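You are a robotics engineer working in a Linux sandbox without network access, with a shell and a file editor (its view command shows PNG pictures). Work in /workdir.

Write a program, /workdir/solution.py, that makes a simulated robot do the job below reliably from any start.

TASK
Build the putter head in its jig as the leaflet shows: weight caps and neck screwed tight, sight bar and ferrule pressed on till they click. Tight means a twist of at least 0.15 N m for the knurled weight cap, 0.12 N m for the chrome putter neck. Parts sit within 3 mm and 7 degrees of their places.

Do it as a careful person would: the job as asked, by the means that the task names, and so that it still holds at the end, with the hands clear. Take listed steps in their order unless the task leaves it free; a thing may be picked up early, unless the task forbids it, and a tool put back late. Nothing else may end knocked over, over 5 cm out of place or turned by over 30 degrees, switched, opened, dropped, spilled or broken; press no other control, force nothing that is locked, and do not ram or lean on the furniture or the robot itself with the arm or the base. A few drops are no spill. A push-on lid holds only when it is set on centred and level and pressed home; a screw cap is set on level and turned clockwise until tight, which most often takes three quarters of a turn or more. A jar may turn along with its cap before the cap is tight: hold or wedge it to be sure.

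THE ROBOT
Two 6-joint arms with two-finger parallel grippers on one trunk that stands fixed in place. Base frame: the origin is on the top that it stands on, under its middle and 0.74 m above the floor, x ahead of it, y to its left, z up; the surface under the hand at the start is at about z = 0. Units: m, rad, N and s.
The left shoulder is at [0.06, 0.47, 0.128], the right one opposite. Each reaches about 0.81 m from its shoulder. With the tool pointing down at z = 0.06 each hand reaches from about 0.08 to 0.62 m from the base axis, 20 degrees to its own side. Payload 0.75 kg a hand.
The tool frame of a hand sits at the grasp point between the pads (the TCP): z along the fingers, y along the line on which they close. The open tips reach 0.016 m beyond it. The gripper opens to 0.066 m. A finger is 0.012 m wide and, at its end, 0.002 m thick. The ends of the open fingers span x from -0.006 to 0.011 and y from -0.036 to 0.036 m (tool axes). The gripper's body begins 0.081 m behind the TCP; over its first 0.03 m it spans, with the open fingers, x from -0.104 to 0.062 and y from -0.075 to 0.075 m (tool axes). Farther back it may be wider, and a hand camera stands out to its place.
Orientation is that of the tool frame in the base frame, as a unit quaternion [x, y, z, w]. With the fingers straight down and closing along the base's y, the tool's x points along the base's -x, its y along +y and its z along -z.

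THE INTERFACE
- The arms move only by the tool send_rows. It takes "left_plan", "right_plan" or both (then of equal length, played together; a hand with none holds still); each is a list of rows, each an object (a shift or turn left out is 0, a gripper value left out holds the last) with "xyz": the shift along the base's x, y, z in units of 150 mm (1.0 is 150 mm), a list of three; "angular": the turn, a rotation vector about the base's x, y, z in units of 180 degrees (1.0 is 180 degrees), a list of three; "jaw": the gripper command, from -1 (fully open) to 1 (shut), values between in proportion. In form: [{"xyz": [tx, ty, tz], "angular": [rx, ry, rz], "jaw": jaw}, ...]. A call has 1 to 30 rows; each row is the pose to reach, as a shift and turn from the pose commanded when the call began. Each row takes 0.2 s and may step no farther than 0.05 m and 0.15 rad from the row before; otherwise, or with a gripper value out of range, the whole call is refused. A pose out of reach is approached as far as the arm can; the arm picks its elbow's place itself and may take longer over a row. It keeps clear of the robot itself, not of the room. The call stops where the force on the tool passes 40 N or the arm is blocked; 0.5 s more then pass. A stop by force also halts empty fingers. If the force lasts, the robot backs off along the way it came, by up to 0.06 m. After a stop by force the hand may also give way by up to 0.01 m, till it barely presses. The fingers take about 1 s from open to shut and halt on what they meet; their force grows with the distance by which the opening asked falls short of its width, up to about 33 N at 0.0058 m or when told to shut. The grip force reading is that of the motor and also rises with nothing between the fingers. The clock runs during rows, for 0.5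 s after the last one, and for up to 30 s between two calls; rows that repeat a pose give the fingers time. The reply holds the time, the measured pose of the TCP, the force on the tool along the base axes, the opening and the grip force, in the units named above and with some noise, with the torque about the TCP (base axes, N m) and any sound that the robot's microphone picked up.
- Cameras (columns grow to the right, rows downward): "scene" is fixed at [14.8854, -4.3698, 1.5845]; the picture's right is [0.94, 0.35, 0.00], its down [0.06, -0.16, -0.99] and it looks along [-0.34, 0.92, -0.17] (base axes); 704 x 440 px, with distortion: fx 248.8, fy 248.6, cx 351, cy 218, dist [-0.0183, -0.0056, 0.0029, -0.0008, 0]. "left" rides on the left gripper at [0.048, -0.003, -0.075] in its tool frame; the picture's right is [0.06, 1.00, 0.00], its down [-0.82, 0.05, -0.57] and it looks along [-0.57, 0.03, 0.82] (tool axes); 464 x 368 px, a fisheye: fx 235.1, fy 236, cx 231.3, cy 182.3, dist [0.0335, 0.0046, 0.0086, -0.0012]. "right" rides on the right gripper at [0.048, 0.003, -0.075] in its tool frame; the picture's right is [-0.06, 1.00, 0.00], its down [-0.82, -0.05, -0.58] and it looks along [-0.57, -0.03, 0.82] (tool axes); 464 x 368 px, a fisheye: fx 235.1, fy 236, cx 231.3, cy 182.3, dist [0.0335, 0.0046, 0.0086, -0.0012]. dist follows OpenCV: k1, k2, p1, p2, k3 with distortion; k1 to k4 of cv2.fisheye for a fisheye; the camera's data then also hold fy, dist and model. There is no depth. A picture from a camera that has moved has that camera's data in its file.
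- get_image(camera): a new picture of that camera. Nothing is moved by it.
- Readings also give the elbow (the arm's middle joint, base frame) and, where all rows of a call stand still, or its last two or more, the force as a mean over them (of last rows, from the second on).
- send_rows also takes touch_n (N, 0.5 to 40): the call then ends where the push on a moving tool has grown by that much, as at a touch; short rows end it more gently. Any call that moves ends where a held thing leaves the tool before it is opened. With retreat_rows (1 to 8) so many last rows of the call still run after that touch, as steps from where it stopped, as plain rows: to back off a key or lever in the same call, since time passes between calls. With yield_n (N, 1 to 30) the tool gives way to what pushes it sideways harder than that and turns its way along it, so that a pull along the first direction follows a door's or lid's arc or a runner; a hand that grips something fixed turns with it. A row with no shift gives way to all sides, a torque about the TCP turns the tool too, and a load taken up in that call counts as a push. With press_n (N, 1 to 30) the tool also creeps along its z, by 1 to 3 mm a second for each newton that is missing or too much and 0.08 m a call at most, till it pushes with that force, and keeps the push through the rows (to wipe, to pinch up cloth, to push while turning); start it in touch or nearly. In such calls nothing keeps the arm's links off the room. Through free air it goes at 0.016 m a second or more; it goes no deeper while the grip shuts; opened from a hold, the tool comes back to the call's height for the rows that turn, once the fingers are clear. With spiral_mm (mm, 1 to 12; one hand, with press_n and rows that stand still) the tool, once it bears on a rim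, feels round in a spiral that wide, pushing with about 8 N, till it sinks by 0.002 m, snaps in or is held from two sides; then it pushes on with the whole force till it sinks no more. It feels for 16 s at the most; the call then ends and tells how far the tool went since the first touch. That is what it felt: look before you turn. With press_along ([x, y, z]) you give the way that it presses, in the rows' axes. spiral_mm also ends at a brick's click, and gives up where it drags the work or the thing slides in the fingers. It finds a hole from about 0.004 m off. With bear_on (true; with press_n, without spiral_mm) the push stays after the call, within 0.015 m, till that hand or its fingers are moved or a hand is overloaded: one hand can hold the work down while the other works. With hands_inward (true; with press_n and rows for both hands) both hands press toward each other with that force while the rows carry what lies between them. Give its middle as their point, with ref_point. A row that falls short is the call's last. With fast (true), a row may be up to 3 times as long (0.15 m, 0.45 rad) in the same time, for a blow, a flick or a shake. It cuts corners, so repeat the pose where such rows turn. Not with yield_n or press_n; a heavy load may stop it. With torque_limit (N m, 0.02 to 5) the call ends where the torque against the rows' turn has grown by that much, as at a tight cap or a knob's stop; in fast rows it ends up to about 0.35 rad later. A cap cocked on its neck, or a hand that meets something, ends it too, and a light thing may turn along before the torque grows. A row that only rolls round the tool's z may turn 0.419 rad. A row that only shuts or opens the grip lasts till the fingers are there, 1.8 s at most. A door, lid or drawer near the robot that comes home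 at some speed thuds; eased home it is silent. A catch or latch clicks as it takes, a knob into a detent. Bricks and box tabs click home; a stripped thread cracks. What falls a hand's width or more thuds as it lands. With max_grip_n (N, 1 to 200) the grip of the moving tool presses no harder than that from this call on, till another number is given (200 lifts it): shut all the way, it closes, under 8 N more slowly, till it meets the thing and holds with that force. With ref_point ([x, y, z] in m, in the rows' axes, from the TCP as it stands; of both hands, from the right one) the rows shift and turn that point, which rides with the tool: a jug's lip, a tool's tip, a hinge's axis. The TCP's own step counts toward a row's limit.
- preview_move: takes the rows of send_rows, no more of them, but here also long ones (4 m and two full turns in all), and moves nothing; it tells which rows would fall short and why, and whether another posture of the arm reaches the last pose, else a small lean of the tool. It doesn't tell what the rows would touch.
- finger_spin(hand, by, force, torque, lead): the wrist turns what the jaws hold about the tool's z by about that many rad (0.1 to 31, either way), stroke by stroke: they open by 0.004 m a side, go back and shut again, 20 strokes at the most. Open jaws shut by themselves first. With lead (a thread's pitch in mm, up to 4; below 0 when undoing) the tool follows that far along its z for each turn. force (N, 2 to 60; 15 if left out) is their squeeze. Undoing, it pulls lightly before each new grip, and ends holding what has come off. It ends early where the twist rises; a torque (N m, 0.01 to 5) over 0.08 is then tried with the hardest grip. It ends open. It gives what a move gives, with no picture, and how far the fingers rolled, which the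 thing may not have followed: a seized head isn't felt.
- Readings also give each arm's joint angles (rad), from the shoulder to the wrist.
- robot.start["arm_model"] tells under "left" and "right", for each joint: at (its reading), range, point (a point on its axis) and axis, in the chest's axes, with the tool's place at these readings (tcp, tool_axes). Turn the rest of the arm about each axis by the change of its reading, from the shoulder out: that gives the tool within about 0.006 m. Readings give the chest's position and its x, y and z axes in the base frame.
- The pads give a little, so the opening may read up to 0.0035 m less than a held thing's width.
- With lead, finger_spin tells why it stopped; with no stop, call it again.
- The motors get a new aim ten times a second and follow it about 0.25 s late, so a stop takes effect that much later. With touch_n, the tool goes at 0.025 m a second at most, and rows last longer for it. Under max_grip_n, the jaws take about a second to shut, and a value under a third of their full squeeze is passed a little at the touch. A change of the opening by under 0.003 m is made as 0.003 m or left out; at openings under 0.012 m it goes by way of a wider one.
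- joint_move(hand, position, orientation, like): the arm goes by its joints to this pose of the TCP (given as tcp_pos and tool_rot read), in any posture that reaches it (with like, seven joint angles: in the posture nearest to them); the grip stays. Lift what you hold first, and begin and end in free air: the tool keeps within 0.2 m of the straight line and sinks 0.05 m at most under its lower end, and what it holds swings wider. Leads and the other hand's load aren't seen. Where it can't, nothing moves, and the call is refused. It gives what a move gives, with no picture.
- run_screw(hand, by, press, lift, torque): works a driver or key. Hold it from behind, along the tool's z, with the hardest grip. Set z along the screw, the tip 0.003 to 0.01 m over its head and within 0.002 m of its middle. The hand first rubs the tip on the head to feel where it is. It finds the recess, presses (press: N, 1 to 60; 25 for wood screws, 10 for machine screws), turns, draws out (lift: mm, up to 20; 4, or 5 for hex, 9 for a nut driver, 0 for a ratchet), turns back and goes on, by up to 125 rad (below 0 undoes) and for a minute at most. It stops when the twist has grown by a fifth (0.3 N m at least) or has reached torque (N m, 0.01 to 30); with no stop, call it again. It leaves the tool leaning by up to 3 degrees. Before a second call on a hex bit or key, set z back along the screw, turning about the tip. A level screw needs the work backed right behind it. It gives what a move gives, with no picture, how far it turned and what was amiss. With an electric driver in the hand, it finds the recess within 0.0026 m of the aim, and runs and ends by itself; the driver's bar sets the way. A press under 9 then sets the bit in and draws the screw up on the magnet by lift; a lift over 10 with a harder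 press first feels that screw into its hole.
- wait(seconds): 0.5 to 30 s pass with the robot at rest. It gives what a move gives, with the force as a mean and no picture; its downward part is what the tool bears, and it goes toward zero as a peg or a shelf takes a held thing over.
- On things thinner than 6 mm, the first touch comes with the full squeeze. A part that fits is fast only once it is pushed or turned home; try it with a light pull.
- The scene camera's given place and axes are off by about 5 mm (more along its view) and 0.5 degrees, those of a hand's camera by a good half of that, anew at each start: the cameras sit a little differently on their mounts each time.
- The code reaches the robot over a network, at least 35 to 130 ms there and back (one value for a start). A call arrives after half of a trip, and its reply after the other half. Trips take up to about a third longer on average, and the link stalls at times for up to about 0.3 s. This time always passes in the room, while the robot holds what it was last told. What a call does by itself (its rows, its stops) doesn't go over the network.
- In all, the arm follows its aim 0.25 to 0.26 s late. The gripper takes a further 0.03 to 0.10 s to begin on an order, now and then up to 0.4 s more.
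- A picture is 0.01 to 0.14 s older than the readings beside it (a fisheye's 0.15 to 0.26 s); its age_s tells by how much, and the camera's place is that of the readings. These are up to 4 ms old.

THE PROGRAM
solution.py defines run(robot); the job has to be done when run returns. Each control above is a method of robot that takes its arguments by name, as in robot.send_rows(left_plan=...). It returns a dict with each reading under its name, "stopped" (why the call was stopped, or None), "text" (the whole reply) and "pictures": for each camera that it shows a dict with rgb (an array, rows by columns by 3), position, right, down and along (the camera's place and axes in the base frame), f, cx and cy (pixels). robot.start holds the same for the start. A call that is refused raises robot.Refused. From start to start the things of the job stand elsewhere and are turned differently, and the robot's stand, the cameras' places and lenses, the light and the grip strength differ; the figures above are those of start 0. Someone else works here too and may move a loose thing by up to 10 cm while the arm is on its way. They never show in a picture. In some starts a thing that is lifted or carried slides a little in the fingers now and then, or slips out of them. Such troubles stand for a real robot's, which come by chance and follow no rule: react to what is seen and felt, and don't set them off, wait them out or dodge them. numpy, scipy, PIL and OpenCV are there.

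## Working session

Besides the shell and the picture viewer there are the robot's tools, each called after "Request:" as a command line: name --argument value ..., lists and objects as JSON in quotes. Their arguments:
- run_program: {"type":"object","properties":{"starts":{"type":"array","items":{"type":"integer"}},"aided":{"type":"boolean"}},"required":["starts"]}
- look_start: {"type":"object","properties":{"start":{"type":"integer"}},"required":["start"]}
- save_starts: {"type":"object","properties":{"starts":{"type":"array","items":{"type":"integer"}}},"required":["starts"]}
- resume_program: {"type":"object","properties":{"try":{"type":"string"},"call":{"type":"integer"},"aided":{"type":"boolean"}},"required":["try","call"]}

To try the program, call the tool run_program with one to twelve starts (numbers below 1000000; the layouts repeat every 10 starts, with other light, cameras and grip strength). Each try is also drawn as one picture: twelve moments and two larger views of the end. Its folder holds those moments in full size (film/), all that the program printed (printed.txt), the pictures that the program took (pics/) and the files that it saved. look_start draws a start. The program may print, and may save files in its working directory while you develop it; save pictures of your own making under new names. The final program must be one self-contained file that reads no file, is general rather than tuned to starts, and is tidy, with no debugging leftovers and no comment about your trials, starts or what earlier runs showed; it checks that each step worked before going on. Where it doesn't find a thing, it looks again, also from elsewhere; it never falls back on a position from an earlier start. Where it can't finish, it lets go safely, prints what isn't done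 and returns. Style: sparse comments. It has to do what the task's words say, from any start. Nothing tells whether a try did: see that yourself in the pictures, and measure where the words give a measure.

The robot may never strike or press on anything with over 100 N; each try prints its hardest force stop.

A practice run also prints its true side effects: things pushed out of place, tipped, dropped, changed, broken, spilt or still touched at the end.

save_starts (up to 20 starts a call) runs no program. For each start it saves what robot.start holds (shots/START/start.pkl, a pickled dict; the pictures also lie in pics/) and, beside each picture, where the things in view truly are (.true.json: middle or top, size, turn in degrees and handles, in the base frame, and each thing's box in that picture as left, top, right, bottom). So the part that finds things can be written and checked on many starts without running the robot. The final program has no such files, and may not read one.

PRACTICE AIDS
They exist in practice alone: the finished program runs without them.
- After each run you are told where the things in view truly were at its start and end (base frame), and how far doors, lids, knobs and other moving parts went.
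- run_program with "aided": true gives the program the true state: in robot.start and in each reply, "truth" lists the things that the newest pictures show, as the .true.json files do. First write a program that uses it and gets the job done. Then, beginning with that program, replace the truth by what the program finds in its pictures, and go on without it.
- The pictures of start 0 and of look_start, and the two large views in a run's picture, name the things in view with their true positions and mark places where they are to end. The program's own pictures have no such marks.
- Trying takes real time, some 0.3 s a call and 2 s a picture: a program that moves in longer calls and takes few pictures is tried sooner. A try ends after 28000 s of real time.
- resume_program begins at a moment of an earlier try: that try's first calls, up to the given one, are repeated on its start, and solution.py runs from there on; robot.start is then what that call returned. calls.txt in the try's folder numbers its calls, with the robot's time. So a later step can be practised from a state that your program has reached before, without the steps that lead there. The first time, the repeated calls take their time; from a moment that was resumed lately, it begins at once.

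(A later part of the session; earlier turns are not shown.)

```bash
cd /workdir && ls runs | tail -30 && grep -n "STEP 10" runs/019_start200/notes.txt && awk '/STEP 10/,/STEP 11/' runs/019_start200/notes.txt | grep -v "steer\|orient\|frame\|rank\|route" | head -70 | cut -c1-220
```

```text
017_start102
017_start103
017_start104
017_start105
017_start106
017_start107
017_start108
017_start109
017_start110
018_start100
019_start200
019_start201
019_start202
019_start203
019_start204
019_start205
019_start206
019_start207
019_start208
019_start209
019_start210
019_start212
020_start101
020_start102
020_start104
020_start105
020_start109
020_start110
020_start206
021_start200
670:#681 === STEP 10 sight bar
#681 === STEP 10 sight bar
#681 plan sight bar (0, 0) left lean 28 w 54.00 True (398.1 202.4 30.9 y-25.1 t28.0) (359.1 -114.4 62.9 y-89.5 t28.0)
#684 locate sight bar 0.48 [0.21 -22.55 0.00 | 0.00 -0.00 0.35]
#686 locate sight bar 0.50 [-1.28 -0.16 -0.00 | -0.00 -0.00 -0.74]
#692 TROUBLE sight bar Lost("the fingers don't get round the sight bar")
#699 find sight bar 0.91 (0, 0) (419.8 168.9 8.0 y-25.1 t0.0)
#699 plan sight bar (0, 0) left lean 35 w 54.00 True (413.4 171.9 30.6 y-25.1 t35.0) (359.0 -112.4 62.6 y-89.5 t35.0)
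#701 locate sight bar 0.91 [0.01 -0.06 -0.00 | -0.00 0.00 -0.03]
#703 locate sight bar 0.86 [0.10 -0.08 -0.00 | -0.00 0.00 0.02]
#710 shut 52.60 [-0.8  1.3  0.3]
#711 locate sight bar 0.71 [0.47 -0.13 0.00 | -0.00 -0.00 -0.95]
#711  in hand vs plan [0.01 0.93 -2.75 | 0.20 0.61 -0.27]
#715 hold sight bar 0.70 [-0.06 0.07 -0.02 | 0.00 -1.29 0.01] 52.60
#717 hold sight bar 0.64 [-0.17 0.08 -0.16 | 0.03 -2.30 -0.05] 52.60
#719 hold sight bar 0.67 [-0.02 0.05 0.02 | 0.00 -0.20 -0.00] 52.60
#725 PROBE sight bar [0.00 0.00 0.00 | 0.00 0.00 0.00] -> [0.06 -0.87 1.97 | -0.44 -0.05 -0.24] [-5.7 10.1  4.9]
#726  push 8 4.00 [ 1.3 -1.2  7.5] 52.60
#727  push 13 1.87 [ 0.6 -0.6 10.6] 52.90
#728  push 19 0.18 [  6.4 -11.8  17.9] 52.80
#729  push 26 -2.38 [ 0.5 -0.8 23.5] 52.80
#736 PROBE sight bar [0.72 0.00 0.00 | 0.00 0.00 0.00] -> [-0.33 -0.14 -2.63 | 0.18 0.31 -0.02] [-2.3  5.1  2.9]
#737  push 8 -0.68 [-2.1  1.2  4.4] 52.80
#738  push 13 -0.97 [-1.2 -1.1  8.8] 52.80
#739  push 19 -1.97 [ 3.6 -8.3 18.2] 52.80
#740  push 26 -2.27 [  5.8 -11.5  22.7] 52.80
#743 hold sight bar 0.27 [-4.47 0.22 -6.56 | -0.04 9.01 0.07] 52.80
#743  slid? 0.55 [-4.85 0.04 -5.98 | -0.05 14.86 0.08]
#748 PROBE sight bar [-0.72 -0.00 0.00 | 0.00 0.00 0.00] -> [-1.94 -1.14 4.47 | -0.35 0.25 -0.08] [-5.2  8.4  9.2]
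#749  WIGGLE (1, 3) [5.24 0.41 4.36 | -0.70 0.41 0.73] [-2.3  3.8  7.6]
#756 PROBE sight bar [0.36 0.63 0.00 | 0.00 0.00 0.00] -> [3.93 0.51 4.12 | -0.22 0.03 0.29] [-4.6  9.7 11.3]
#759 hold sight bar 0.55 [1.11 0.02 0.94 | 0.12 5.15 -0.19] 52.80
#763 PROBE sight bar [-0.36 -0.63 0.00 | 0.00 0.00 0.00] -> [-0.25 -2.05 2.37 | -0.43 0.49 -0.25] [-3.7  9.8  9.9]
#764  WIGGLE (1, 3) [-0.09 -4.54 2.64 | -0.95 0.58 0.06] [ 1.1 -0.9  8.5]
#780 PROBE sight bar [-0.36 0.62 0.00 | 0.00 0.00 0.00] -> [-0.31 -0.42 2.38 | -0.31 -0.06 -0.06] [-2.6  4.4 11. ]
#781  WIGGLE (1, 3) [0.40 -0.62 2.52 | -0.46 0.02 -0.33] [-0.2  1.7  9.7]
#782  WIGGLE (3, 4.5) [0.53 -0.71 2.37 | -0.29 -0.00 -0.07] [-0.6  1.7  9.9]
#785 hold sight bar 0.63 [-0.02 -0.00 -0.01 | 0.18 -0.06 -0.27] 52.90
#793 PROBE sight bar [0.36 -0.62 0.00 | 0.00 0.00 0.00] -> [1.45 -1.70 2.79 | -0.72 0.81 0.67] [-5.2  6.4  9. ]
#794  WIGGLE (1, 3) [2.52 -2.97 3.11 | -1.12 1.24 0.66] [ 0.9 -0.1  9.8]
#802 PROBE sight bar [1.44 0.01 0.00 | 0.00 0.00 0.00] -> [1.60 -0.39 2.98 | -0.42 0.53 0.06] [-5.7  9.7  9.7]
#803  WIGGLE (1, 3) [2.98 -2.43 2.75 | -0.76 0.75 0.42] [-0.7 -0.6  8.6]
#806 hold sight bar 0.40 [0.01 -0.01 0.01 | 0.03 -0.33 -0.04] 52.80
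#806  slid? 0.63 [4.19 0.00 5.41 | 0.04 8.14 -0.06]
#811 PROBE sight bar [-1.44 -0.01 0.00 | 0.00 0.00 0.00] -> [-2.90 2.13 -2.55 | 0.46 0.15 -0.69] [-4.   5.3  2.9]
#812  push 8 -0.60 [ 1.  -1.8  6.7] 52.80
#813  push 13 -0.42 [-0.1 -0.4 11.4] 52.80
#814  push 19 -0.41 [-0.2 -1.6 17.2] 52.80
#815  push 26 -0.34 [-0.7 -0.3 26.5] 52.80
#824 PROBE sight bar [1.09 0.64 0.00 | 0.00 0.00 0.00] -> [2.44 0.19 -2.67 | -0.23 0.08 0.30] [-2.1  2.2  2.9]
#825  push 8 -0.61 [-1.1  0.1  8.8] 52.80
#826  push 13 -0.89 [ 1.1 -2.5 13.2] 52.80
#827  push 19 -0.98 [-0.1 -2.2 18.6] 52.80
#828  push 26 -1.15 [ 1.9 -2.4 28. ] 52.80
#831 hold sight bar 0.48 [-0.01 -0.00 -0.01 | 0.05 0.27 -0.10] 52.80
#836 PROBE sight bar [-1.09 -0.64 0.00 | 0.00 0.00 0.00] -> [-0.94 -0.56 -2.75 | 0.17 0.67 0.45] [-0.7  0.5  4.1]
#837  push 8 -0.71 [ 0.7 -3.3  6.9] 52.80
#838  push 13 -0.86 [-1.5  1.2 13. ] 52.80
#839  push 19 -0.72 [ 0.5 -2.1 19.4] 52.80
#840  push 26 -0.89 [-0.2 -2.4 26.7] 52.80
#848 PROBE sight bar [1.10 -0.62 0.00 | 0.00 0.00 0.00] -> [-0.83 -0.35 -2.51 | 0.01 0.13 -0.50] [-1.4  2.3  3.2]
#849  push 8 -0.46 [ 1.4 -1.5  7.8] 52.80
#850  push 13 -0.53 [ 0.7 -1.5 14. ] 52.90
#851  push 19 -0.53 [-1.7 -0.1 18.5] 52.80
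#852  push 26 -0.51 [ 0.   0.6 28.2] 52.90
#855 hold sight bar 0.45 [0.00 -0.00 0.00 | 0.04 0.03 -0.07] 52.80
#863 PROBE sight bar [-1.10 0.62 0.00 | 0.00 0.00 0.00] -> [1.01 0.66 -1.55 | -0.10 0.73 0.86] [-1.1  1.7  2.3]
#864  push 8 -0.36 [ 1.1 -3.4  5.8] 52.90
#865  push 13 -0.31 [-0.7 -2.7 11.1] 52.80
#866  push 19 -0.53 [-0.9  0.1 17.3] 52.80
#867  push 26 -0.38 [ 1.  -2.5 26. ] 52.80
```

```bash
cd /workdir && grep -h " push" runs/019_start*/notes.txt | head -5; for d in runs/019_start*; do echo $d; awk '/STEP 10/,/STEP 11/' $d/notes.txt | grep " push\|plan \|TROUBLE" | cut -c1-150 | head -8; done
```

```text
#156  push 8 -0.59 [ 3.  -8.   2.3] 23.00
#726  push 8 4.00 [ 1.3 -1.2  7.5] 52.60
#727  push 13 1.87 [ 0.6 -0.6 10.6] 52.90
#728  push 19 0.18 [  6.4 -11.8  17.9] 52.80
#729  push 26 -2.38 [ 0.5 -0.8 23.5] 52.80
runs/019_start200
#681 plan sight bar (0, 0) left lean 28 w 54.00 True (398.1 202.4 30.9 y-25.1 t28.0) (359.1 -114.4 62.9 y-89.5 t28.0)
#692 TROUBLE sight bar Lost("the fingers don't get round the sight bar")
#699 plan sight bar (0, 0) left lean 35 w 54.00 True (413.4 171.9 30.6 y-25.1 t35.0) (359.0 -112.4 62.6 y-89.5 t35.0)
#711  in hand vs plan [0.01 0.93 -2.75 | 0.20 0.61 -0.27]
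#726  push 8 4.00 [ 1.3 -1.2  7.5] 52.60
#727  push 13 1.87 [ 0.6 -0.6 10.6] 52.90
#728  push 19 0.18 [  6.4 -11.8  17.9] 52.80
#729  push 26 -2.38 [ 0.5 -0.8 23.5] 52.80
runs/019_start201
#598 plan sight bar (0, 0) right lean 0 w 10.00 True (374.8 -467.6 29.1 y83.1 t0.0) (301.0 -127.8 61.1 y-0.2 t0.0)
#607  in hand vs plan [-0.70 -0.09 0.25 | -0.39 -0.15 0.01]
#620  push 8 0.08 [-4.7 -3.9  7.4] 8.90
#621  push 13 -0.88 [-1.1 -2.1 10.8] 8.90
runs/019_start202
#617 plan sight bar (0, 0) right lean 0 w 10.00 True (361.8 -444.2 29.1 y102.9 t0.0) (254.7 -128.2 61.1 y-0.7 t0.0)
#628  in hand vs plan [-0.14 -0.17 -0.90 | 0.17 0.15 0.04]
#645  push 8 1.04 [-0.1  1.   6.9] 8.80
#646  push 13 -0.07 [-1.  -0.7 10.5] 8.80
runs/019_start203
#612 plan sight bar (0, 0) right lean 0 w 10.00 True (381.3 -406.0 29.1 y90.7 t0.0) (300.4 -128.3 61.1 y0.1 t0.0)
#621  in hand vs plan [0.16 -0.14 -1.39 | 0.21 0.17 0.11]
#646  push 8 0.72 [-0.2  0.2  5.7] 8.70
#647  push 13 -0.59 [-1.3  0.2 11.8] 8.70
runs/019_start204
#594 plan sight bar (0, 0) right lean 0 w 10.00 True (314.1 -422.7 29.1 y91.8 t0.0) (301.8 -131.0 61.2 y-0.9 t0.0)
#607  in hand vs plan [0.33 -0.07 -0.65 | 0.24 -0.12 0.13]
#632  push 8 0.67 [1.8 2.2 6.4] 8.70
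#633  push 13 0.51 [ 0.2  0.4 10.8] 8.70
#634  push 19 -0.59 [-1.4  0.1 14.9] 8.70
runs/019_start205
#604 plan sight bar (0, 0) right lean 0 w 10.00 True (352.3 -422.4 29.1 y89.2 t0.0) (303.7 -129.8 61.1 y-0.5 t0.0)
#614  in hand vs plan [0.12 -0.32 -0.05 | 0.06 -0.10 -0.11]
#629  push 8 0.46 [-1.6 -1.6  5.3] 8.90
#630  push 13 0.24 [ 0.   0.  10.4] 8.90
#631  push 19 -0.76 [-0.7 -0.1 16.5] 8.90
runs/019_start206
runs/019_start207
#584 plan sight bar (0, 0) right lean 0 w 10.00 True (405.4 -407.1 29.1 y103.2 t0.0) (300.0 -131.0 61.1 y-0.6 t0.0)
#593  in hand vs plan [-0.80 -0.15 0.17 | 0.41 -0.32 0.17]
#606  push 8 0.50 [1.3 1.8 6.7] 8.90
#607  push 13 0.33 [ 0.6  1.6 11.3] 8.90
#608  push 19 -0.71 [ 1.   1.2 14.9] 8.90
runs/019_start208
#579 plan sight bar (0, 0) right lean 0 w 10.00 True (358.2 -412.0 29.1 y107.0 t0.0) (299.7 -130.3 61.2 y-0.3 t0.0)
#589  in hand vs plan [-0.54 -0.21 -0.96 | 0.25 -0.11 0.11]
#607  push 8 1.06 [-1.4 -2.   3.5] 8.70
#608  push 13 0.72 [0.5 0.9 9.4] 8.70
#609  push 19 -0.37 [ 1.   2.7 16. ] 8.70
runs/019_start209
#545 plan sight bar (0, 0) right lean 0 w 10.00 True (321.5 -447.0 29.1 y84.2 t0.0) (300.2 -130.9 61.1 y-0.4 t0.0)
#556  in hand vs plan [0.35 -0.00 -0.17 | -0.40 0.08 0.45]
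#569  push 8 0.63 [1.  1.8 6.4] 8.90
#570  push 13 -0.40 [ 2.1  1.1 11.6] 8.90
runs/019_start210
#593 plan sight bar (0, 0) left lean 28 w 54.00 True (398.5 201.5 30.9 y-25.1 t28.0) (359.5 -114.3 62.9 y-89.9 t28.0)
#604 TROUBLE sight bar Lost("the fingers don't get round the sight bar")
#611 plan sight bar (0, 0) left lean 35 w 54.00 True (413.0 169.6 30.6 y-25.2 t35.0) (359.5 -112.4 62.6 y-89.9 t35.0)
#619  in hand vs plan [0.10 0.15 -0.55 | 0.12 0.24 0.19]
#634  push 8 0.45 [-0.6  1.   6.7] 52.80
runs/019_start212
#557 plan sight bar (0, 0) right lean 0 w 10.00 True (362.0 -443.5 29.1 y103.2 t0.0) (253.3 -127.8 61.1 y-0.2 t0.0)
#569  in hand vs plan [0.31 -0.22 0.10 | -0.22 0.22 0.21]
#591  push 8 0.90 [ 1.4 -0.1  8.2] 8.90
#592  push 13 0.82 [ 0.5  0.3 11. ] 8.90
#593  push 19 -0.57 [-0.2  0.6 17.1] 8.90
```

```bash
cd /workdir && grep -v "steer\|orient\|frame\|rank\|route" runs/021_start200/notes.txt | cut -c1-200 | awk '/STEP 12/,0' | head -60; for s in 210; do awk '/STEP 12/,0' runs/019_start$s/notes.txt | grep -v "steer\|orient\|frame\|rank\|route" | cut -c1-200; done
```

```text
#232 === STEP 12 ferrule
#232 plan ferrule (0, 0) left lean 28 w 14.00 True (469.5 213.4 30.9 y-25.1 t28.0) (401.2 -69.8 105.2 y-59.4 t28.0)
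#236 locate ferrule 0.72 [0.10 0.10 -0.00 | -0.00 -0.00 0.05]
#236   truth locate ferrule (474.1 211.4 8.0 y64.9 t0.0) true [473. 208.  16.] yaw 64.0 tilt 0, est-true [ 1.1  3.4 -0.5]
#238 locate ferrule 0.70 [0.02 -0.05 -0.00 | -0.00 0.00 0.01]
#238   truth locate ferrule (474.2 211.3 8.0 y65.0 t0.0) true [473. 208.  16.] yaw 64.0 tilt 0, est-true [ 1.2  3.3 -0.5]
#241 shut 12.30 [ 1.8 -0.1  4. ]
#241  in hand vs plan [-0.44 0.00 -0.55 | -0.00 -0.00 -0.00]
#245 hold ferrule 0.46 [-0.17 -0.00 -0.32 | -0.00 0.00 0.00] 12.30
#245   truth over ferrule (401.5 -75.1 122.9 y30.6 t0.2) true [396. -77. 130.] yaw 30.0 tilt 0, est-true [5.5 1.9 0.4]
#247 hold ferrule 0.44 [0.01 -0.02 0.02 | -0.00 -0.00 0.00] 12.30
#247  slid? 0.45 [0.47 -0.06 -0.66 | -0.00 -0.02 0.00]
#247   truth over ferrule (404.5 -73.4 107.5 y30.7 t0.1) true [399. -75. 114.] yaw 30.0 tilt 0, est-true [5.5 1.6 1. ]
#249 hold ferrule 0.48 [-0.01 -0.03 -0.02 | 0.00 -0.00 -0.00] 12.30
#249   truth over ferrule (404.9 -72.0 103.3 y30.8 t0.2) true [400. -74. 110.] yaw 30.0 tilt 0, est-true [4.9 1.9 0.8]
#255 PROBE ferrule [0.00 0.00 0.00 | 0.00 0.00 0.00] -> [-0.55 0.51 -4.35 | 0.23 0.76 0.20] [-2.3  4.2  1.2]
#256 descended ferrule 1.71 [ 1.9 -1.6  1.8]
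#257  push 14 1.35 [ 2.4 -4.  12. ] 12.30 skid 1.77
#258  push 20 1.28 [ 5.4 -9.1 19.3] 12.30 skid 5.05
#272 tamp [-0.33 -0.43 1.67 | 0.19 -0.11 0.07] [ 0.2 -1.5  6.8]
#273  push 12 0.55 [ 1.8  3.1 11.4] 9.00 skid 2.46
#274  push 19 -0.58 [ 4.   5.7 18.9] 9.10 skid 5.18
#278 PROUD ferrule 0.52 [-0.15 -0.31 0.27 | 0.02 -0.01 -0.00]
#278   truth free ferrule (403.5 -73.5 82.3 y30.7 t0.0) true [399. -74.  91.] yaw -1.0 tilt 0, est-true [ 4.5  0.5 -1.2]
#278 TROUBLE ferrule Failed("the ferrule isn't home")
#280 plan ferrule (0, 0) right lean 20 w 14.00 False (402.4 -76.3 105.4 y60.7 t20.0) (377.9 -282.1 22.8 y45.0 t20.0)
#282 locate ferrule 0.63 [0.13 -0.49 0.00 | 0.00 -0.00 0.01]
#282   truth locate ferrule (404.3 -73.5 82.6 y150.7 t0.0) true [399. -74.  91.] yaw -1.0 tilt 0, est-true [ 5.3  0.5 -0.9]
#284 locate ferrule 0.65 [0.00 0.10 0.00 | -0.00 0.00 -0.07]
#284   truth locate ferrule (404.2 -73.5 82.6 y150.6 t0.0) true [399. -74.  91.] yaw -1.0 tilt 0, est-true [ 5.2  0.5 -0.9]
#288 shut 12.00 [-1.7 -2.2 -0.8]
#289 locate ferrule 0.53 [0.61 -0.24 0.00 | 0.00 0.00 0.05]
#289   truth locate ferrule (404.5 -72.9 82.6 y150.7 t0.0) true [398. -74.  91.] yaw -1.0 tilt 0, est-true [ 6.5  1.1 -0.9]
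#289  in hand vs plan [-1.41 -0.41 0.57 | 0.05 -0.32 0.09]
#293 hold ferrule 0.41 [-0.22 0.08 -0.61 | 0.00 0.00 -0.00] 12.00
#293  slid? 0.51 [-1.36 0.09 1.16 | 0.01 0.01 -0.00]
#293   truth down ferrule (378.5 -279.3 20.5 y135.3 t0.2) true [ 371. -282.   29.] yaw -16.0 tilt 1, est-true [ 7.5  2.7 -1. ]
#295 set down [0.83 0.72 -1.35 | 0.35 -0.43 -0.00]
#298 plan ferrule (0, 0) right lean 20 w 14.00 True (378.7 -281.4 22.8 y45.0 t20.0) (402.1 -76.1 105.1 y60.7 t20.0)
#300 locate ferrule 0.73 [-0.88 -1.18 -0.00 | 0.00 -0.00 0.03]
#300   truth locate ferrule (379.9 -280.5 -0.0 y135.0 t0.0) true [ 373. -282.    8.] yaw -18.0 tilt 0, est-true [ 6.9  1.5 -0.5]
#302 locate ferrule 0.67 [-0.31 -0.11 -0.00 | 0.00 -0.00 -0.06]
#302   truth locate ferrule (379.6 -280.6 -0.0 y135.0 t0.0) true [ 373. -282.    8.] yaw -18.0 tilt 0, est-true [ 6.6  1.4 -0.5]
#307 shut 11.80 [-0.3 -0.7  0.5]
#308 locate ferrule 0.37 [1.14 0.46 0.00 | 0.00 0.00 -0.01]
#308   truth locate ferrule (379.6 -280.6 -0.0 y135.0 t0.0) true [ 374. -282.    8.] yaw -27.0 tilt 0, est-true [ 5.6  1.4 -0.5]
#308  in hand vs plan [0.15 0.42 0.09 | -0.17 0.26 -0.64]
#312 hold ferrule 0.39 [-0.27 -0.10 -0.73 | -0.01 -0.00 0.01] 11.80
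#312  slid? 0.38 [-0.26 -0.11 -0.83 | -0.03 -0.02 0.01]
#312   truth over ferrule (403.1 -74.1 122.8 y150.7 t0.6) true [399. -74. 129.] yaw -11.0 tilt 0, est-true [ 4.1 -0.2  1.3]
#314 hold ferrule 0.46 [-0.00 -0.07 -0.01 | -0.01 -0.01 0.00] 11.80
#314   truth over ferrule (405.1 -74.0 111.2 y150.7 t0.3) true [401. -74. 117.] yaw -12.0 tilt 0, est-true [ 4.1 -0.1  1.7]
#316 hold ferrule 0.44 [-0.01 -0.05 -0.03 | -0.01 -0.00 0.00] 11.80
#316  slid? 0.44 [-0.01 -0.04 -0.05 | -0.02 -0.02 0.01]
#316   truth over ferrule (404.2 -74.5 104.9 y150.7 t0.1) true [400. -74. 111.] yaw -12.0 tilt 1, est-true [ 4.2 -0.5  1.4]
#320 PROBE ferrule [0.00 0.00 0.00 | 0.00 0.00 0.00] -> [0.60 1.31 1.44 | 0.58 0.07 -0.21] [-5.6 -6.4  4.6]
#321  WIGGLE (1, 3) [0.75 3.88 1.22 | 0.79 0.13 -0.07] [-1.  -0.9  6.3]
#337 PROBE ferrule [0.48 0.83 0.00 | 0.00 0.00 0.00] -> [0.84 1.96 1.12 | -0.15 -0.39 0.14] [-4.9 -6.1  3.6]
#338  WIGGLE (1, 3) [0.96 4.04 1.18 | 0.05 -0.02 0.14] [-1.2 -2.7  4.6]
#341 hold ferrule 0.41 [-0.03 -0.03 -0.07 | -0.01 0.00 0.00] 11.70
#868 === STEP 12 ferrule
#868 plan ferrule (0, 0) left lean 28 w 14.00 True (469.7 212.2 30.9 y-25.1 t28.0) (401.8 -69.5 105.2 y-60.0 t28.0)
#872 locate ferrule 0.69 [0.04 -0.04 -0.00 | -0.00 -0.00 -0.05]
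#874 locate ferrule 0.66 [0.04 -0.13 -0.00 | -0.00 -0.00 0.09]
#877 shut 12.30 [-3.1  1.1  4. ]
#878 locate ferrule 0.50 [-0.50 -0.65 -0.00 | 0.00 0.00 -0.03]
#878  in hand vs plan [-1.07 0.13 -0.36 | -0.06 -0.03 -0.03]
#882 hold ferrule 0.47 [0.09 0.00 0.16 | 0.00 0.01 -0.00] 12.30
#884 hold ferrule 0.52 [0.19 -0.02 0.36 | -0.00 0.00 0.00] 12.30
#886 hold ferrule 0.50 [0.04 -0.03 0.07 | -0.00 -0.00 0.00] 12.30
#888 PROBE ferrule [0.00 0.00 0.00 | 0.00 0.00 0.00] -> [0.01 -0.36 -1.46 | 0.23 0.07 -0.22] [-4.4  6.9  1.2]
#889  WIGGLE (1, 3) [0.25 0.14 -7.95 | 0.75 0.68 0.06] [-3.1  3.3  0.4]
#890 descended ferrule 0.45 [  6.4 -11.    1.1]
#891  push 14 0.41 [ 3.5 -6.4 12.7] 12.30
#892  push 20 0.41 [-2.1  2.8 17.4] 12.30
#893 REPLY send_rows None | heard: snap
#893  push 26 -2.32 [ 0.6 -0.4 22.7] 12.60
#898 PROUD ferrule 0.56 [-0.00 -0.05 -0.12 | 0.01 0.01 -0.00]
```

```bash
cd /workdir && cat src/a_geom.py src/b_models.py
```

```text
"""Builds the putter head in its jig, guided by fitting part models to the cameras' pictures."""
from itertools import product

import cv2
import numpy as np
from scipy.ndimage import gaussian_filter1d
from scipy.optimize import linprog
from scipy.spatial.transform import Rotation

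MM = 1e-3
DEG = np.pi / 180
UP = np.array([0.0, 0.0, 1.0])


class Failed(Exception):
    """An attempt didn't work."""


class Lost(Failed):
    """A part isn't where it was thought to be."""


# ---------------------------------------------------------------- poses

def rot(vec):
    return Rotation.from_rotvec(vec).as_matrix()


def rotvec(R):
    return Rotation.from_matrix(R).as_rotvec()


def orthogonal(R):
    u, _, v = np.linalg.svd(R)
    return u @ v


def pose(p=(0, 0, 0), R=None):
    T = np.eye(4)
    T[:3, 3] = p
    if R is not None:
        T[:3, :3] = R
    return T


def flat(x, y, z=0.0, yaw=0.0):
    return pose((x, y, z), rot(UP * yaw))


def at_mm(x, y, z=0.0, yaw=0.0):
    return flat(x * MM, y * MM, z * MM, yaw * DEG)


def inv(T):
    return pose(-T[:3, :3].T @ T[:3, 3], T[:3, :3].T)


def apply(T, P):
    return np.asarray(P) @ T[:3, :3].T + T[:3, 3]


def nudged(T, d):
    """T shifted by d[:3] and turned about its own origin by d[3:], in the parent's axes."""
    return pose(T[:3, 3] + d[:3], rot(d[3:]) @ T[:3, :3])


def gap(A, B):
    """The nudge that takes B to A."""
    return np.r_[A[:3, 3] - B[:3, 3], rotvec(A[:3, :3] @ B[:3, :3].T)]


def raised(T, dz):
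    return pose(T[:3, 3] + UP * dz, T[:3, :3])


def yaw_of(T):
    return np.arctan2(T[1, 0] - T[0, 1], T[0, 0] + T[1, 1])


def tilt_of(T):
    return np.arccos(np.clip(T[2, 2], -1, 1))


def levelled(T, pivot):
    """T turned about a point till it is level, and put on the table."""
    R = rot(np.cross(T[:3, 2], UP))
    return flat(*(pivot + R @ (T[:3, 3] - pivot))[:2], 0, yaw_of(R @ T[:3, :3]))


def wrap(a):
    return (a + np.pi) % (2 * np.pi) - np.pi


def norm(v):
    return np.linalg.norm(v, axis=-1)


def unit(v):
    return v / (norm(v)[..., None] + 1e-12)


# ---------------------------------------------------------------- solids (sizes in mm)

class Prism:
    """A convex solid between two polygons with matching corners."""

    def __init__(self, low, high, colour, wall=None):
        low, high = np.array(low, float) * MM, np.array(high, float) * MM
        self.colour, self.wall = colour, wall or colour
        corners = np.vstack([low, high])
        self.centre = (corners.min(0) + corners.max(0)) / 2
        self.radius = norm(corners - self.centre).max()
        nxt = np.roll(np.arange(len(low)), -1)
        normals = np.vstack([np.cross(low[nxt] - low + high[nxt] - high, high - low)]
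                            + [np.cross(p, p[nxt]).sum(0) for p in (low, high)])
        on_face = np.vstack([low, low[0], high[0]])
        normals = unit(normals * np.sign((normals * (on_face - corners.mean(0))).sum(1))[:, None])
        self.normals, self.offsets = normals, (normals * on_face).sum(1)
        self.starts, self.ends = np.vstack([low, high, low]), np.vstack([low[nxt], high[nxt], high])

    def edges(self, eye):
        return self.starts, self.ends

    def distance(self, P):
        return (P @ self.normals.T - self.offsets).max(-1)

    def hit(self, eye, rays):
        rate = rays @ self.normals.T
        rate[np.abs(rate) < 1e-9] = 1e-9
        t = (self.offsets - self.normals @ eye) / rate
        enter = np.where(rate < 0, t, -np.inf)
        face = enter.argmax(1)
        near = enter[np.arange(len(t)), face]
        far = np.where(rate > 0, t, np.inf).min(1)
        return np.where((near < far) & (near > 0), near, np.inf), self.normals[face]


class Cylinder:
    """An upright cylinder, or with a top radius a blunt cone."""

    def __init__(self, x, y, r, z0, z1, colour, wall=None, top=None):
        top = r if top is None else top
        self.colour, self.wall = colour, wall or colour
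        self.centre = np.array([x, y, (z0 + z1) / 2]) * MM
        self.r, self.half, self.taper = (r + top) / 2 * MM, (z1 - z0) / 2 * MM, (top - r) / (z1 - z0)
        self.radius = np.hypot(max(r, top) * MM, self.half)

    def edges(self, eye):
        e = eye - self.centre
        side = np.arccos(np.clip((self.r + self.taper * e[2]) / max(norm(e[:2]), 1e-9), -1, 1))
        a = np.r_[np.linspace(0, 2 * np.pi, 49), np.arctan2(e[1], e[0]) + np.array([side, -side])]
        ring = np.c_[np.cos(a), np.sin(a), 0 * a]
        low, high = (self.centre + (self.r + self.taper * z) * ring + UP * z for z in (-self.half, self.half))
        return np.vstack([low[:48], high[:48], low[49:]]), np.vstack([low[1:49], high[1:49], high[49:]])

    def distance(self, P):
        e = P - self.centre
        z = np.clip(e[..., 2], -self.half, self.half)
        return np.maximum(norm(e[..., :2]) - self.r - self.taper * z, np.abs(e[..., 2]) - self.half)

    def hit(self, eye, rays):
        e = eye - self.centre
        dz = np.where(np.abs(rays[:, 2]) < 1e-9, 1e-9, rays[:, 2])
        r, dr = self.r + self.taper * e[2], self.taper * dz
        a = (rays[:, :2] ** 2).sum(1) - dr * dr + 1e-12
        b = rays[:, :2] @ e[:2] - r * dr
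        disc = b * b - a * (e[:2] @ e[:2] - r * r)
        root = np.sqrt(np.maximum(disc, 0))
        cap_in, cap_out = (-np.sign(dz) * self.half - e[2]) / dz, (np.sign(dz) * self.half - e[2]) / dz
        wall_in, wall_out = (-b - root) / a, (root - b) / a
        wall_in[(a < 0) & (dr < 0)], wall_out[(a < 0) & (dr > 0)] = -np.inf, np.inf
        near, far = np.maximum(wall_in, cap_in), np.minimum(wall_out, cap_out)
        normal = (e + rays * near[:, None]) * [1 / self.r, 1 / self.r, 0]
        normal[cap_in > wall_in] = -np.sign(dz[cap_in > wall_in, None]) * UP
        return np.where((disc > 0) & (near < far) & (near > 0), near, np.inf), normal


def slab(outline, z0, z1, colour, top=None, wall=None):
    top = outline if top is None else top
    return Prism([(x, y, z0) for x, y in outline], [(x, y, z1) for x, y in top], colour, wall)


def rect(x0, x1, y0, y1):
    return [(x0, y0), (x1, y0), (x1, y1), (x0, y1)]


def box(x0, x1, y0, y1, z0, z1, colour):
    return slab(rect(x0, x1, y0, y1), z0, z1, colour)


def tongue(x0, x1, y0, y1, r0, r1):
    """A rectangle whose two corners at y1 are rounded."""
    a = np.linspace(0, np.pi / 2, 6)
    return ([(x0, y0), (x1, y0)] + [(x1 - r1 + r1 * np.cos(t), y1 - r1 + r1 * np.sin(t)) for t in a]
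            + [(x0 + r0 - r0 * np.sin(t), y1 - r0 + r0 * np.cos(t)) for t in a])


def mirrored(outline, sign):
    return [(sign * x, y) for x, y in outline]


class Body:
    """Solids with a pose: in the world, or in the frame of its parent."""

    def __init__(self, name, solids, T=None, parent=None):
        self.name, self.solids, self.parent = name, solids, parent
        self.T = np.eye(4) if T is None else T
        self.corners = np.vstack([np.zeros((0, 3))] + [s.edges(UP)[0][::1 if isinstance(s, Prism) else 6] for s in solids])

    def world(self):
        return self.T if self.parent is None else self.parent.world() @ self.T

    def place(self, T):
        self.T = T if self.parent is None else inv(self.parent.world()) @ T

    def attach(self, parent):
        T = self.world()
        self.parent = parent
        self.place(T)

    def distance(self, P):
        local = apply(inv(self.world()), P)
        return np.min([s.distance(local) for s in self.solids], axis=0)

    def middle(self):
        return apply(self.world(), (self.corners.min(0) + self.corners.max(0)) / 2)

    def rides_on(self, other):
        return self is other or (self.parent is not None and self.parent.rides_on(other))


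def cast(bodies, eye, rays):
    """Range, colour, upward part of the normal and body index of what each ray meets first."""
    n = len(rays)
    depth = np.where(rays[:, 2] < -1e-3, -eye[2] / np.minimum(rays[:, 2], -1e-3), 9.0)
    colour, facing, owner = np.tile(np.array(TABLE, float), (n, 1)), np.ones(n), np.full(n, -1)
    for k, body in enumerate(bodies):
        if not body.solids:
            continue
        T = body.world()
        e, d = apply(inv(T), eye), rays @ T[:3, :3]
        to = np.array([s.centre for s in body.solids]) - e
        reach = (to ** 2).sum(1) - np.array([s.radius for s in body.solids]) ** 2
        close = (to @ d.T) > np.where(reach > 0, np.sqrt(np.abs(reach)), -9)[:, None]
        for solid, row in zip(body.solids, close):
            idx = np.flatnonzero(row)
            if len(idx):
                t, normal = solid.hit(e, d[idx])
                won = t < depth[idx]
                idx = idx[won]
                depth[idx], owner[idx], facing[idx] = t[won], k, normal[won] @ T[2, :3]
                colour[idx] = np.where(facing[idx, None] < 0.4, solid.wall, solid.colour)
    return depth, colour, facing, owner


# ---------------------------------------------------------------- the kit (mm; +y is the putter's rear)

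TABLE, WOOD, STEEL, BASE = (88, 130, 105), (210, 175, 122), (198, 204, 211), (74, 73, 73)
NYLON, WHITE, BLACK, HOLE = (245, 245, 236), (250, 250, 244), (66, 66, 72), (26, 26, 30)
BLUE, ORANGE, RED, DARK_RED = (52, 110, 205), (238, 128, 48), (205, 45, 45), (105, 14, 18)
BRASS, GREY, FINGER, JET = (138, 106, 40), (122, 120, 120), (40, 43, 42), (36, 34, 36)
CHROME, MIRROR = (110, 110, 113), (-1, -1, -1)
VAGUE = ("leaflet", "knuckle", "mast", "base")
ROUND = ("brass ring", "red ring", "weight cap", "neck", "ferrule")
GLOSSY = (*ROUND, "face insert")

JIG_TOP, BAR_TOP, WING_TOP, PLATE_THICK = 14.0, 20.0, 4.0, 6.0
STUD_X, STUD_Y, STUD_TOP = 39.0, 32.1, 27.0
PIN_X, PIN_Y, PIN_TOP, NECK_STUD_TOP = 45.0, -34.0, 27.0, 35.0
POCKET_Y, SLOT_Y = -34.6, -45.85
CAP_TOP, NECK_SHOULDER, NECK_TOP, FERRULE_TOP = 10.8, 42.3, 62.0, 15.0


def jig_solids():
    solids = [box(-98.6, 98.6, -78, 78, 0, 2.5, BASE), box(-79.85, 79.85, -74.75, 74.75, 2.5, 13.1, STEEL)]
    blocks = [(rect(37, 53.1, -54.5, -45), rect(37, 53.1, -54.5, -48.5)), (rect(31, 47.1, 54.9, 64.8), rect(31, 47.1, 58.6, 64.8))]
    blocks += [(rect(56.6, 65.7, y - 8.1, y + 8.1), rect(59.4, 65.7, y - 8.1, y + 8.1)) for y in (-29.9, 25)]
    for s in (1, -1):
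        for foot, top in blocks:
            foot, top = mirrored(foot, s), mirrored(top, s)
            solids += [slab(foot, 13.1, 19, NYLON), slab(foot, 19, 22.3, NYLON, top)]
        solids.append(Cylinder(s * 14.8, 35, 3.8, 13.1, 19.1, NYLON))
    return solids


def frame_solids():
    slot, pocket, top = (SLOT_Y - 2.45, SLOT_Y + 2.45), (POCKET_Y - 5.5, POCKET_Y + 5.5), BAR_TOP + 0.4
    solids = [box(-33.7, 33.7, slot[1], pocket[0], 0, top, BLACK), box(-33.7, 33.7, pocket[1], -25.3, 0, top, BLACK),
              box(-33.7, 33.7, -50, slot[1], 0, 3, BLACK), box(-22, 22, -25.3, 3, 0, WING_TOP, BLACK),
              box(-6.7, 6.7, -25.3, 42.5, 0, BAR_TOP - 0.15, BLACK), box(-20.7, 20.7, *pocket, 0, BAR_TOP - 5, HOLE)]
    for s in (1, -1):
        solids += [slab(mirrored(outline, s), 0, top, BLACK) for outline in (
            rect(33.7, 56, -50, -25.3), rect(29.3, 33.7, -50, slot[0]), rect(20.7, 33.7, *pocket))]
        solids += [slab(mirrored(tongue(22, 56, -25.3, 50, 13, 13), s), 0, WING_TOP, BLACK),
                   Cylinder(s * STUD_X, STUD_Y, 3, WING_TOP, STUD_TOP - 0.9, GREY),
                   Cylinder(s * PIN_X, PIN_Y, 3, BAR_TOP, (NECK_STUD_TOP if s > 0 else PIN_TOP) - 0.9, GREY)]
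    return solids


def plate_solids():
    solids = [box(-56, 56, -9, 9, 0, PLATE_THICK, WHITE), slab(tongue(-17, 17, 9, 79, 8, 8), 0, PLATE_THICK, WHITE)]
    for s in (1, -1):
        solids += [Cylinder(s * PIN_X, 0, 3.45, 1, PLATE_THICK + 0.05, (110, 100, 85)),
                   box(s * 6.7 - 1.3, s * 6.7 + 1.3, 19, 71, PLATE_THICK, 8.4, WHITE)]
    return solids


def ring_solids(colour):
    return [Cylinder(0, 0, 12.75, 0, 8, colour, MIRROR), Cylinder(0, 0, 4.0, 7, 8.05, MIRROR)]


def cap_solids():
    return [Cylinder(0, 0, 11.9, 0, CAP_TOP, GREY, MIRROR, 11.5), Cylinder(0, 0, 3.4, -0.05, 1, HOLE)]


def neck_solids():
    hexagon = [(9.2 * np.sin(a), 9.2 * np.cos(a)) for a in np.arange(6) * np.pi / 3]
    return [slab(hexagon, 0, 12, CHROME, wall=MIRROR), Cylinder(0, 0, 8, 12, NECK_SHOULDER, CHROME, MIRROR, 6.1),
            Cylinder(0, 0, 3.95, NECK_SHOULDER, NECK_TOP - 0.5, CHROME, MIRROR)]


def finger_solids(s):
    def section(x0, x1, y0, y1, z):
        return [(x, s * y, z) for x, y in rect(x0, x1, y0, y1)]
    finger = [Prism(section(-2.2, 7.7, 0, 1.7, 16.15), section(-18.8, 17, 4.5, 21.4, -30), FINGER)]
    knuckle = [Prism(section(-27, 16, 4, 28, -30), section(-45, 16, 8, 50, -72), FINGER),
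               box(10, 27.5, *sorted((6 * s, 30 * s)), -66, -41, FINGER)]
    return finger, knuckle


class Kit:
    """Everything on the table, each part where the kit holds it."""

    def __init__(self):
        self.jig = Body("jig", jig_solids())
        self.frame = Body("frame", frame_solids())
        self.board = Body("peg board", [box(-115, 115, -87.5, 87.5, 0, 8, WOOD)]
                          + [Cylinder(x, y, 2.5, 8, 15, WOOD) for x in (-90, -30, 30, 90) for y in (-57.5, 2.5)])
        self.rest = Body("plate rest", [box(-50, 50, -95, 95, 0, 8, WOOD), box(-42.4, 42.4, -84, -66, 8, 16, WOOD)])
        self.leaflet = Body("leaflet", [slab(rect(-210, 210, -97, 97), 0, 265, WHITE, rect(-210, 210, 43, 47))])

        def on_board(name, solids, x, y, yaw=0):
            return Body(name, solids, at_mm(x, y, 8, yaw), self.board)
        self.brass = [on_board("brass ring", ring_solids(BRASS), x, -57.5) for x in (-30, -90)]
        self.red = [on_board("red ring", ring_solids(DARK_RED), x, -57.5) for x in (90, 30)]
        self.caps = [on_board("weight cap", cap_solids(), x, 2.5) for x in (-90, -30)]
        self.neck = on_board("neck", neck_solids(), 30, 2.5)
        self.ferrule = on_board("ferrule", [Cylinder(0, 0, 6.6, 0, FERRULE_TOP, JET, MIRROR)], 90, 2.5)
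        self.damper = on_board("damper", [box(-19.8, 19.8, -4.8, 4.8, 0.5, 13.6, BLUE)], -55, 62.5)
        self.bar = on_board("sight bar", [box(-5, 5, -26.9, 26.9, 0, 10.1, RED), box(-1.2, 1.2, -25, 25, 9, 10.2, WHITE)], 50, 62.5, 90)
        self.insert = Body("face insert", [box(-32.9, 32.9, -1.85, 1.85, 0, 23, ORANGE)], at_mm(0, -75, 8), self.rest)
        self.plate = Body("crown plate", plate_solids(), at_mm(0, -25, 16.3), self.rest)
        self.stands = [self.jig, self.frame, self.board, self.rest]
        self.bodies = self.stands + [*self.brass, *self.red, *self.caps, self.neck, self.ferrule, self.damper, self.bar,
                                     self.insert, self.plate]

    def family(self, body):
        return [b for b in self.bodies if b.rides_on(body)]
```

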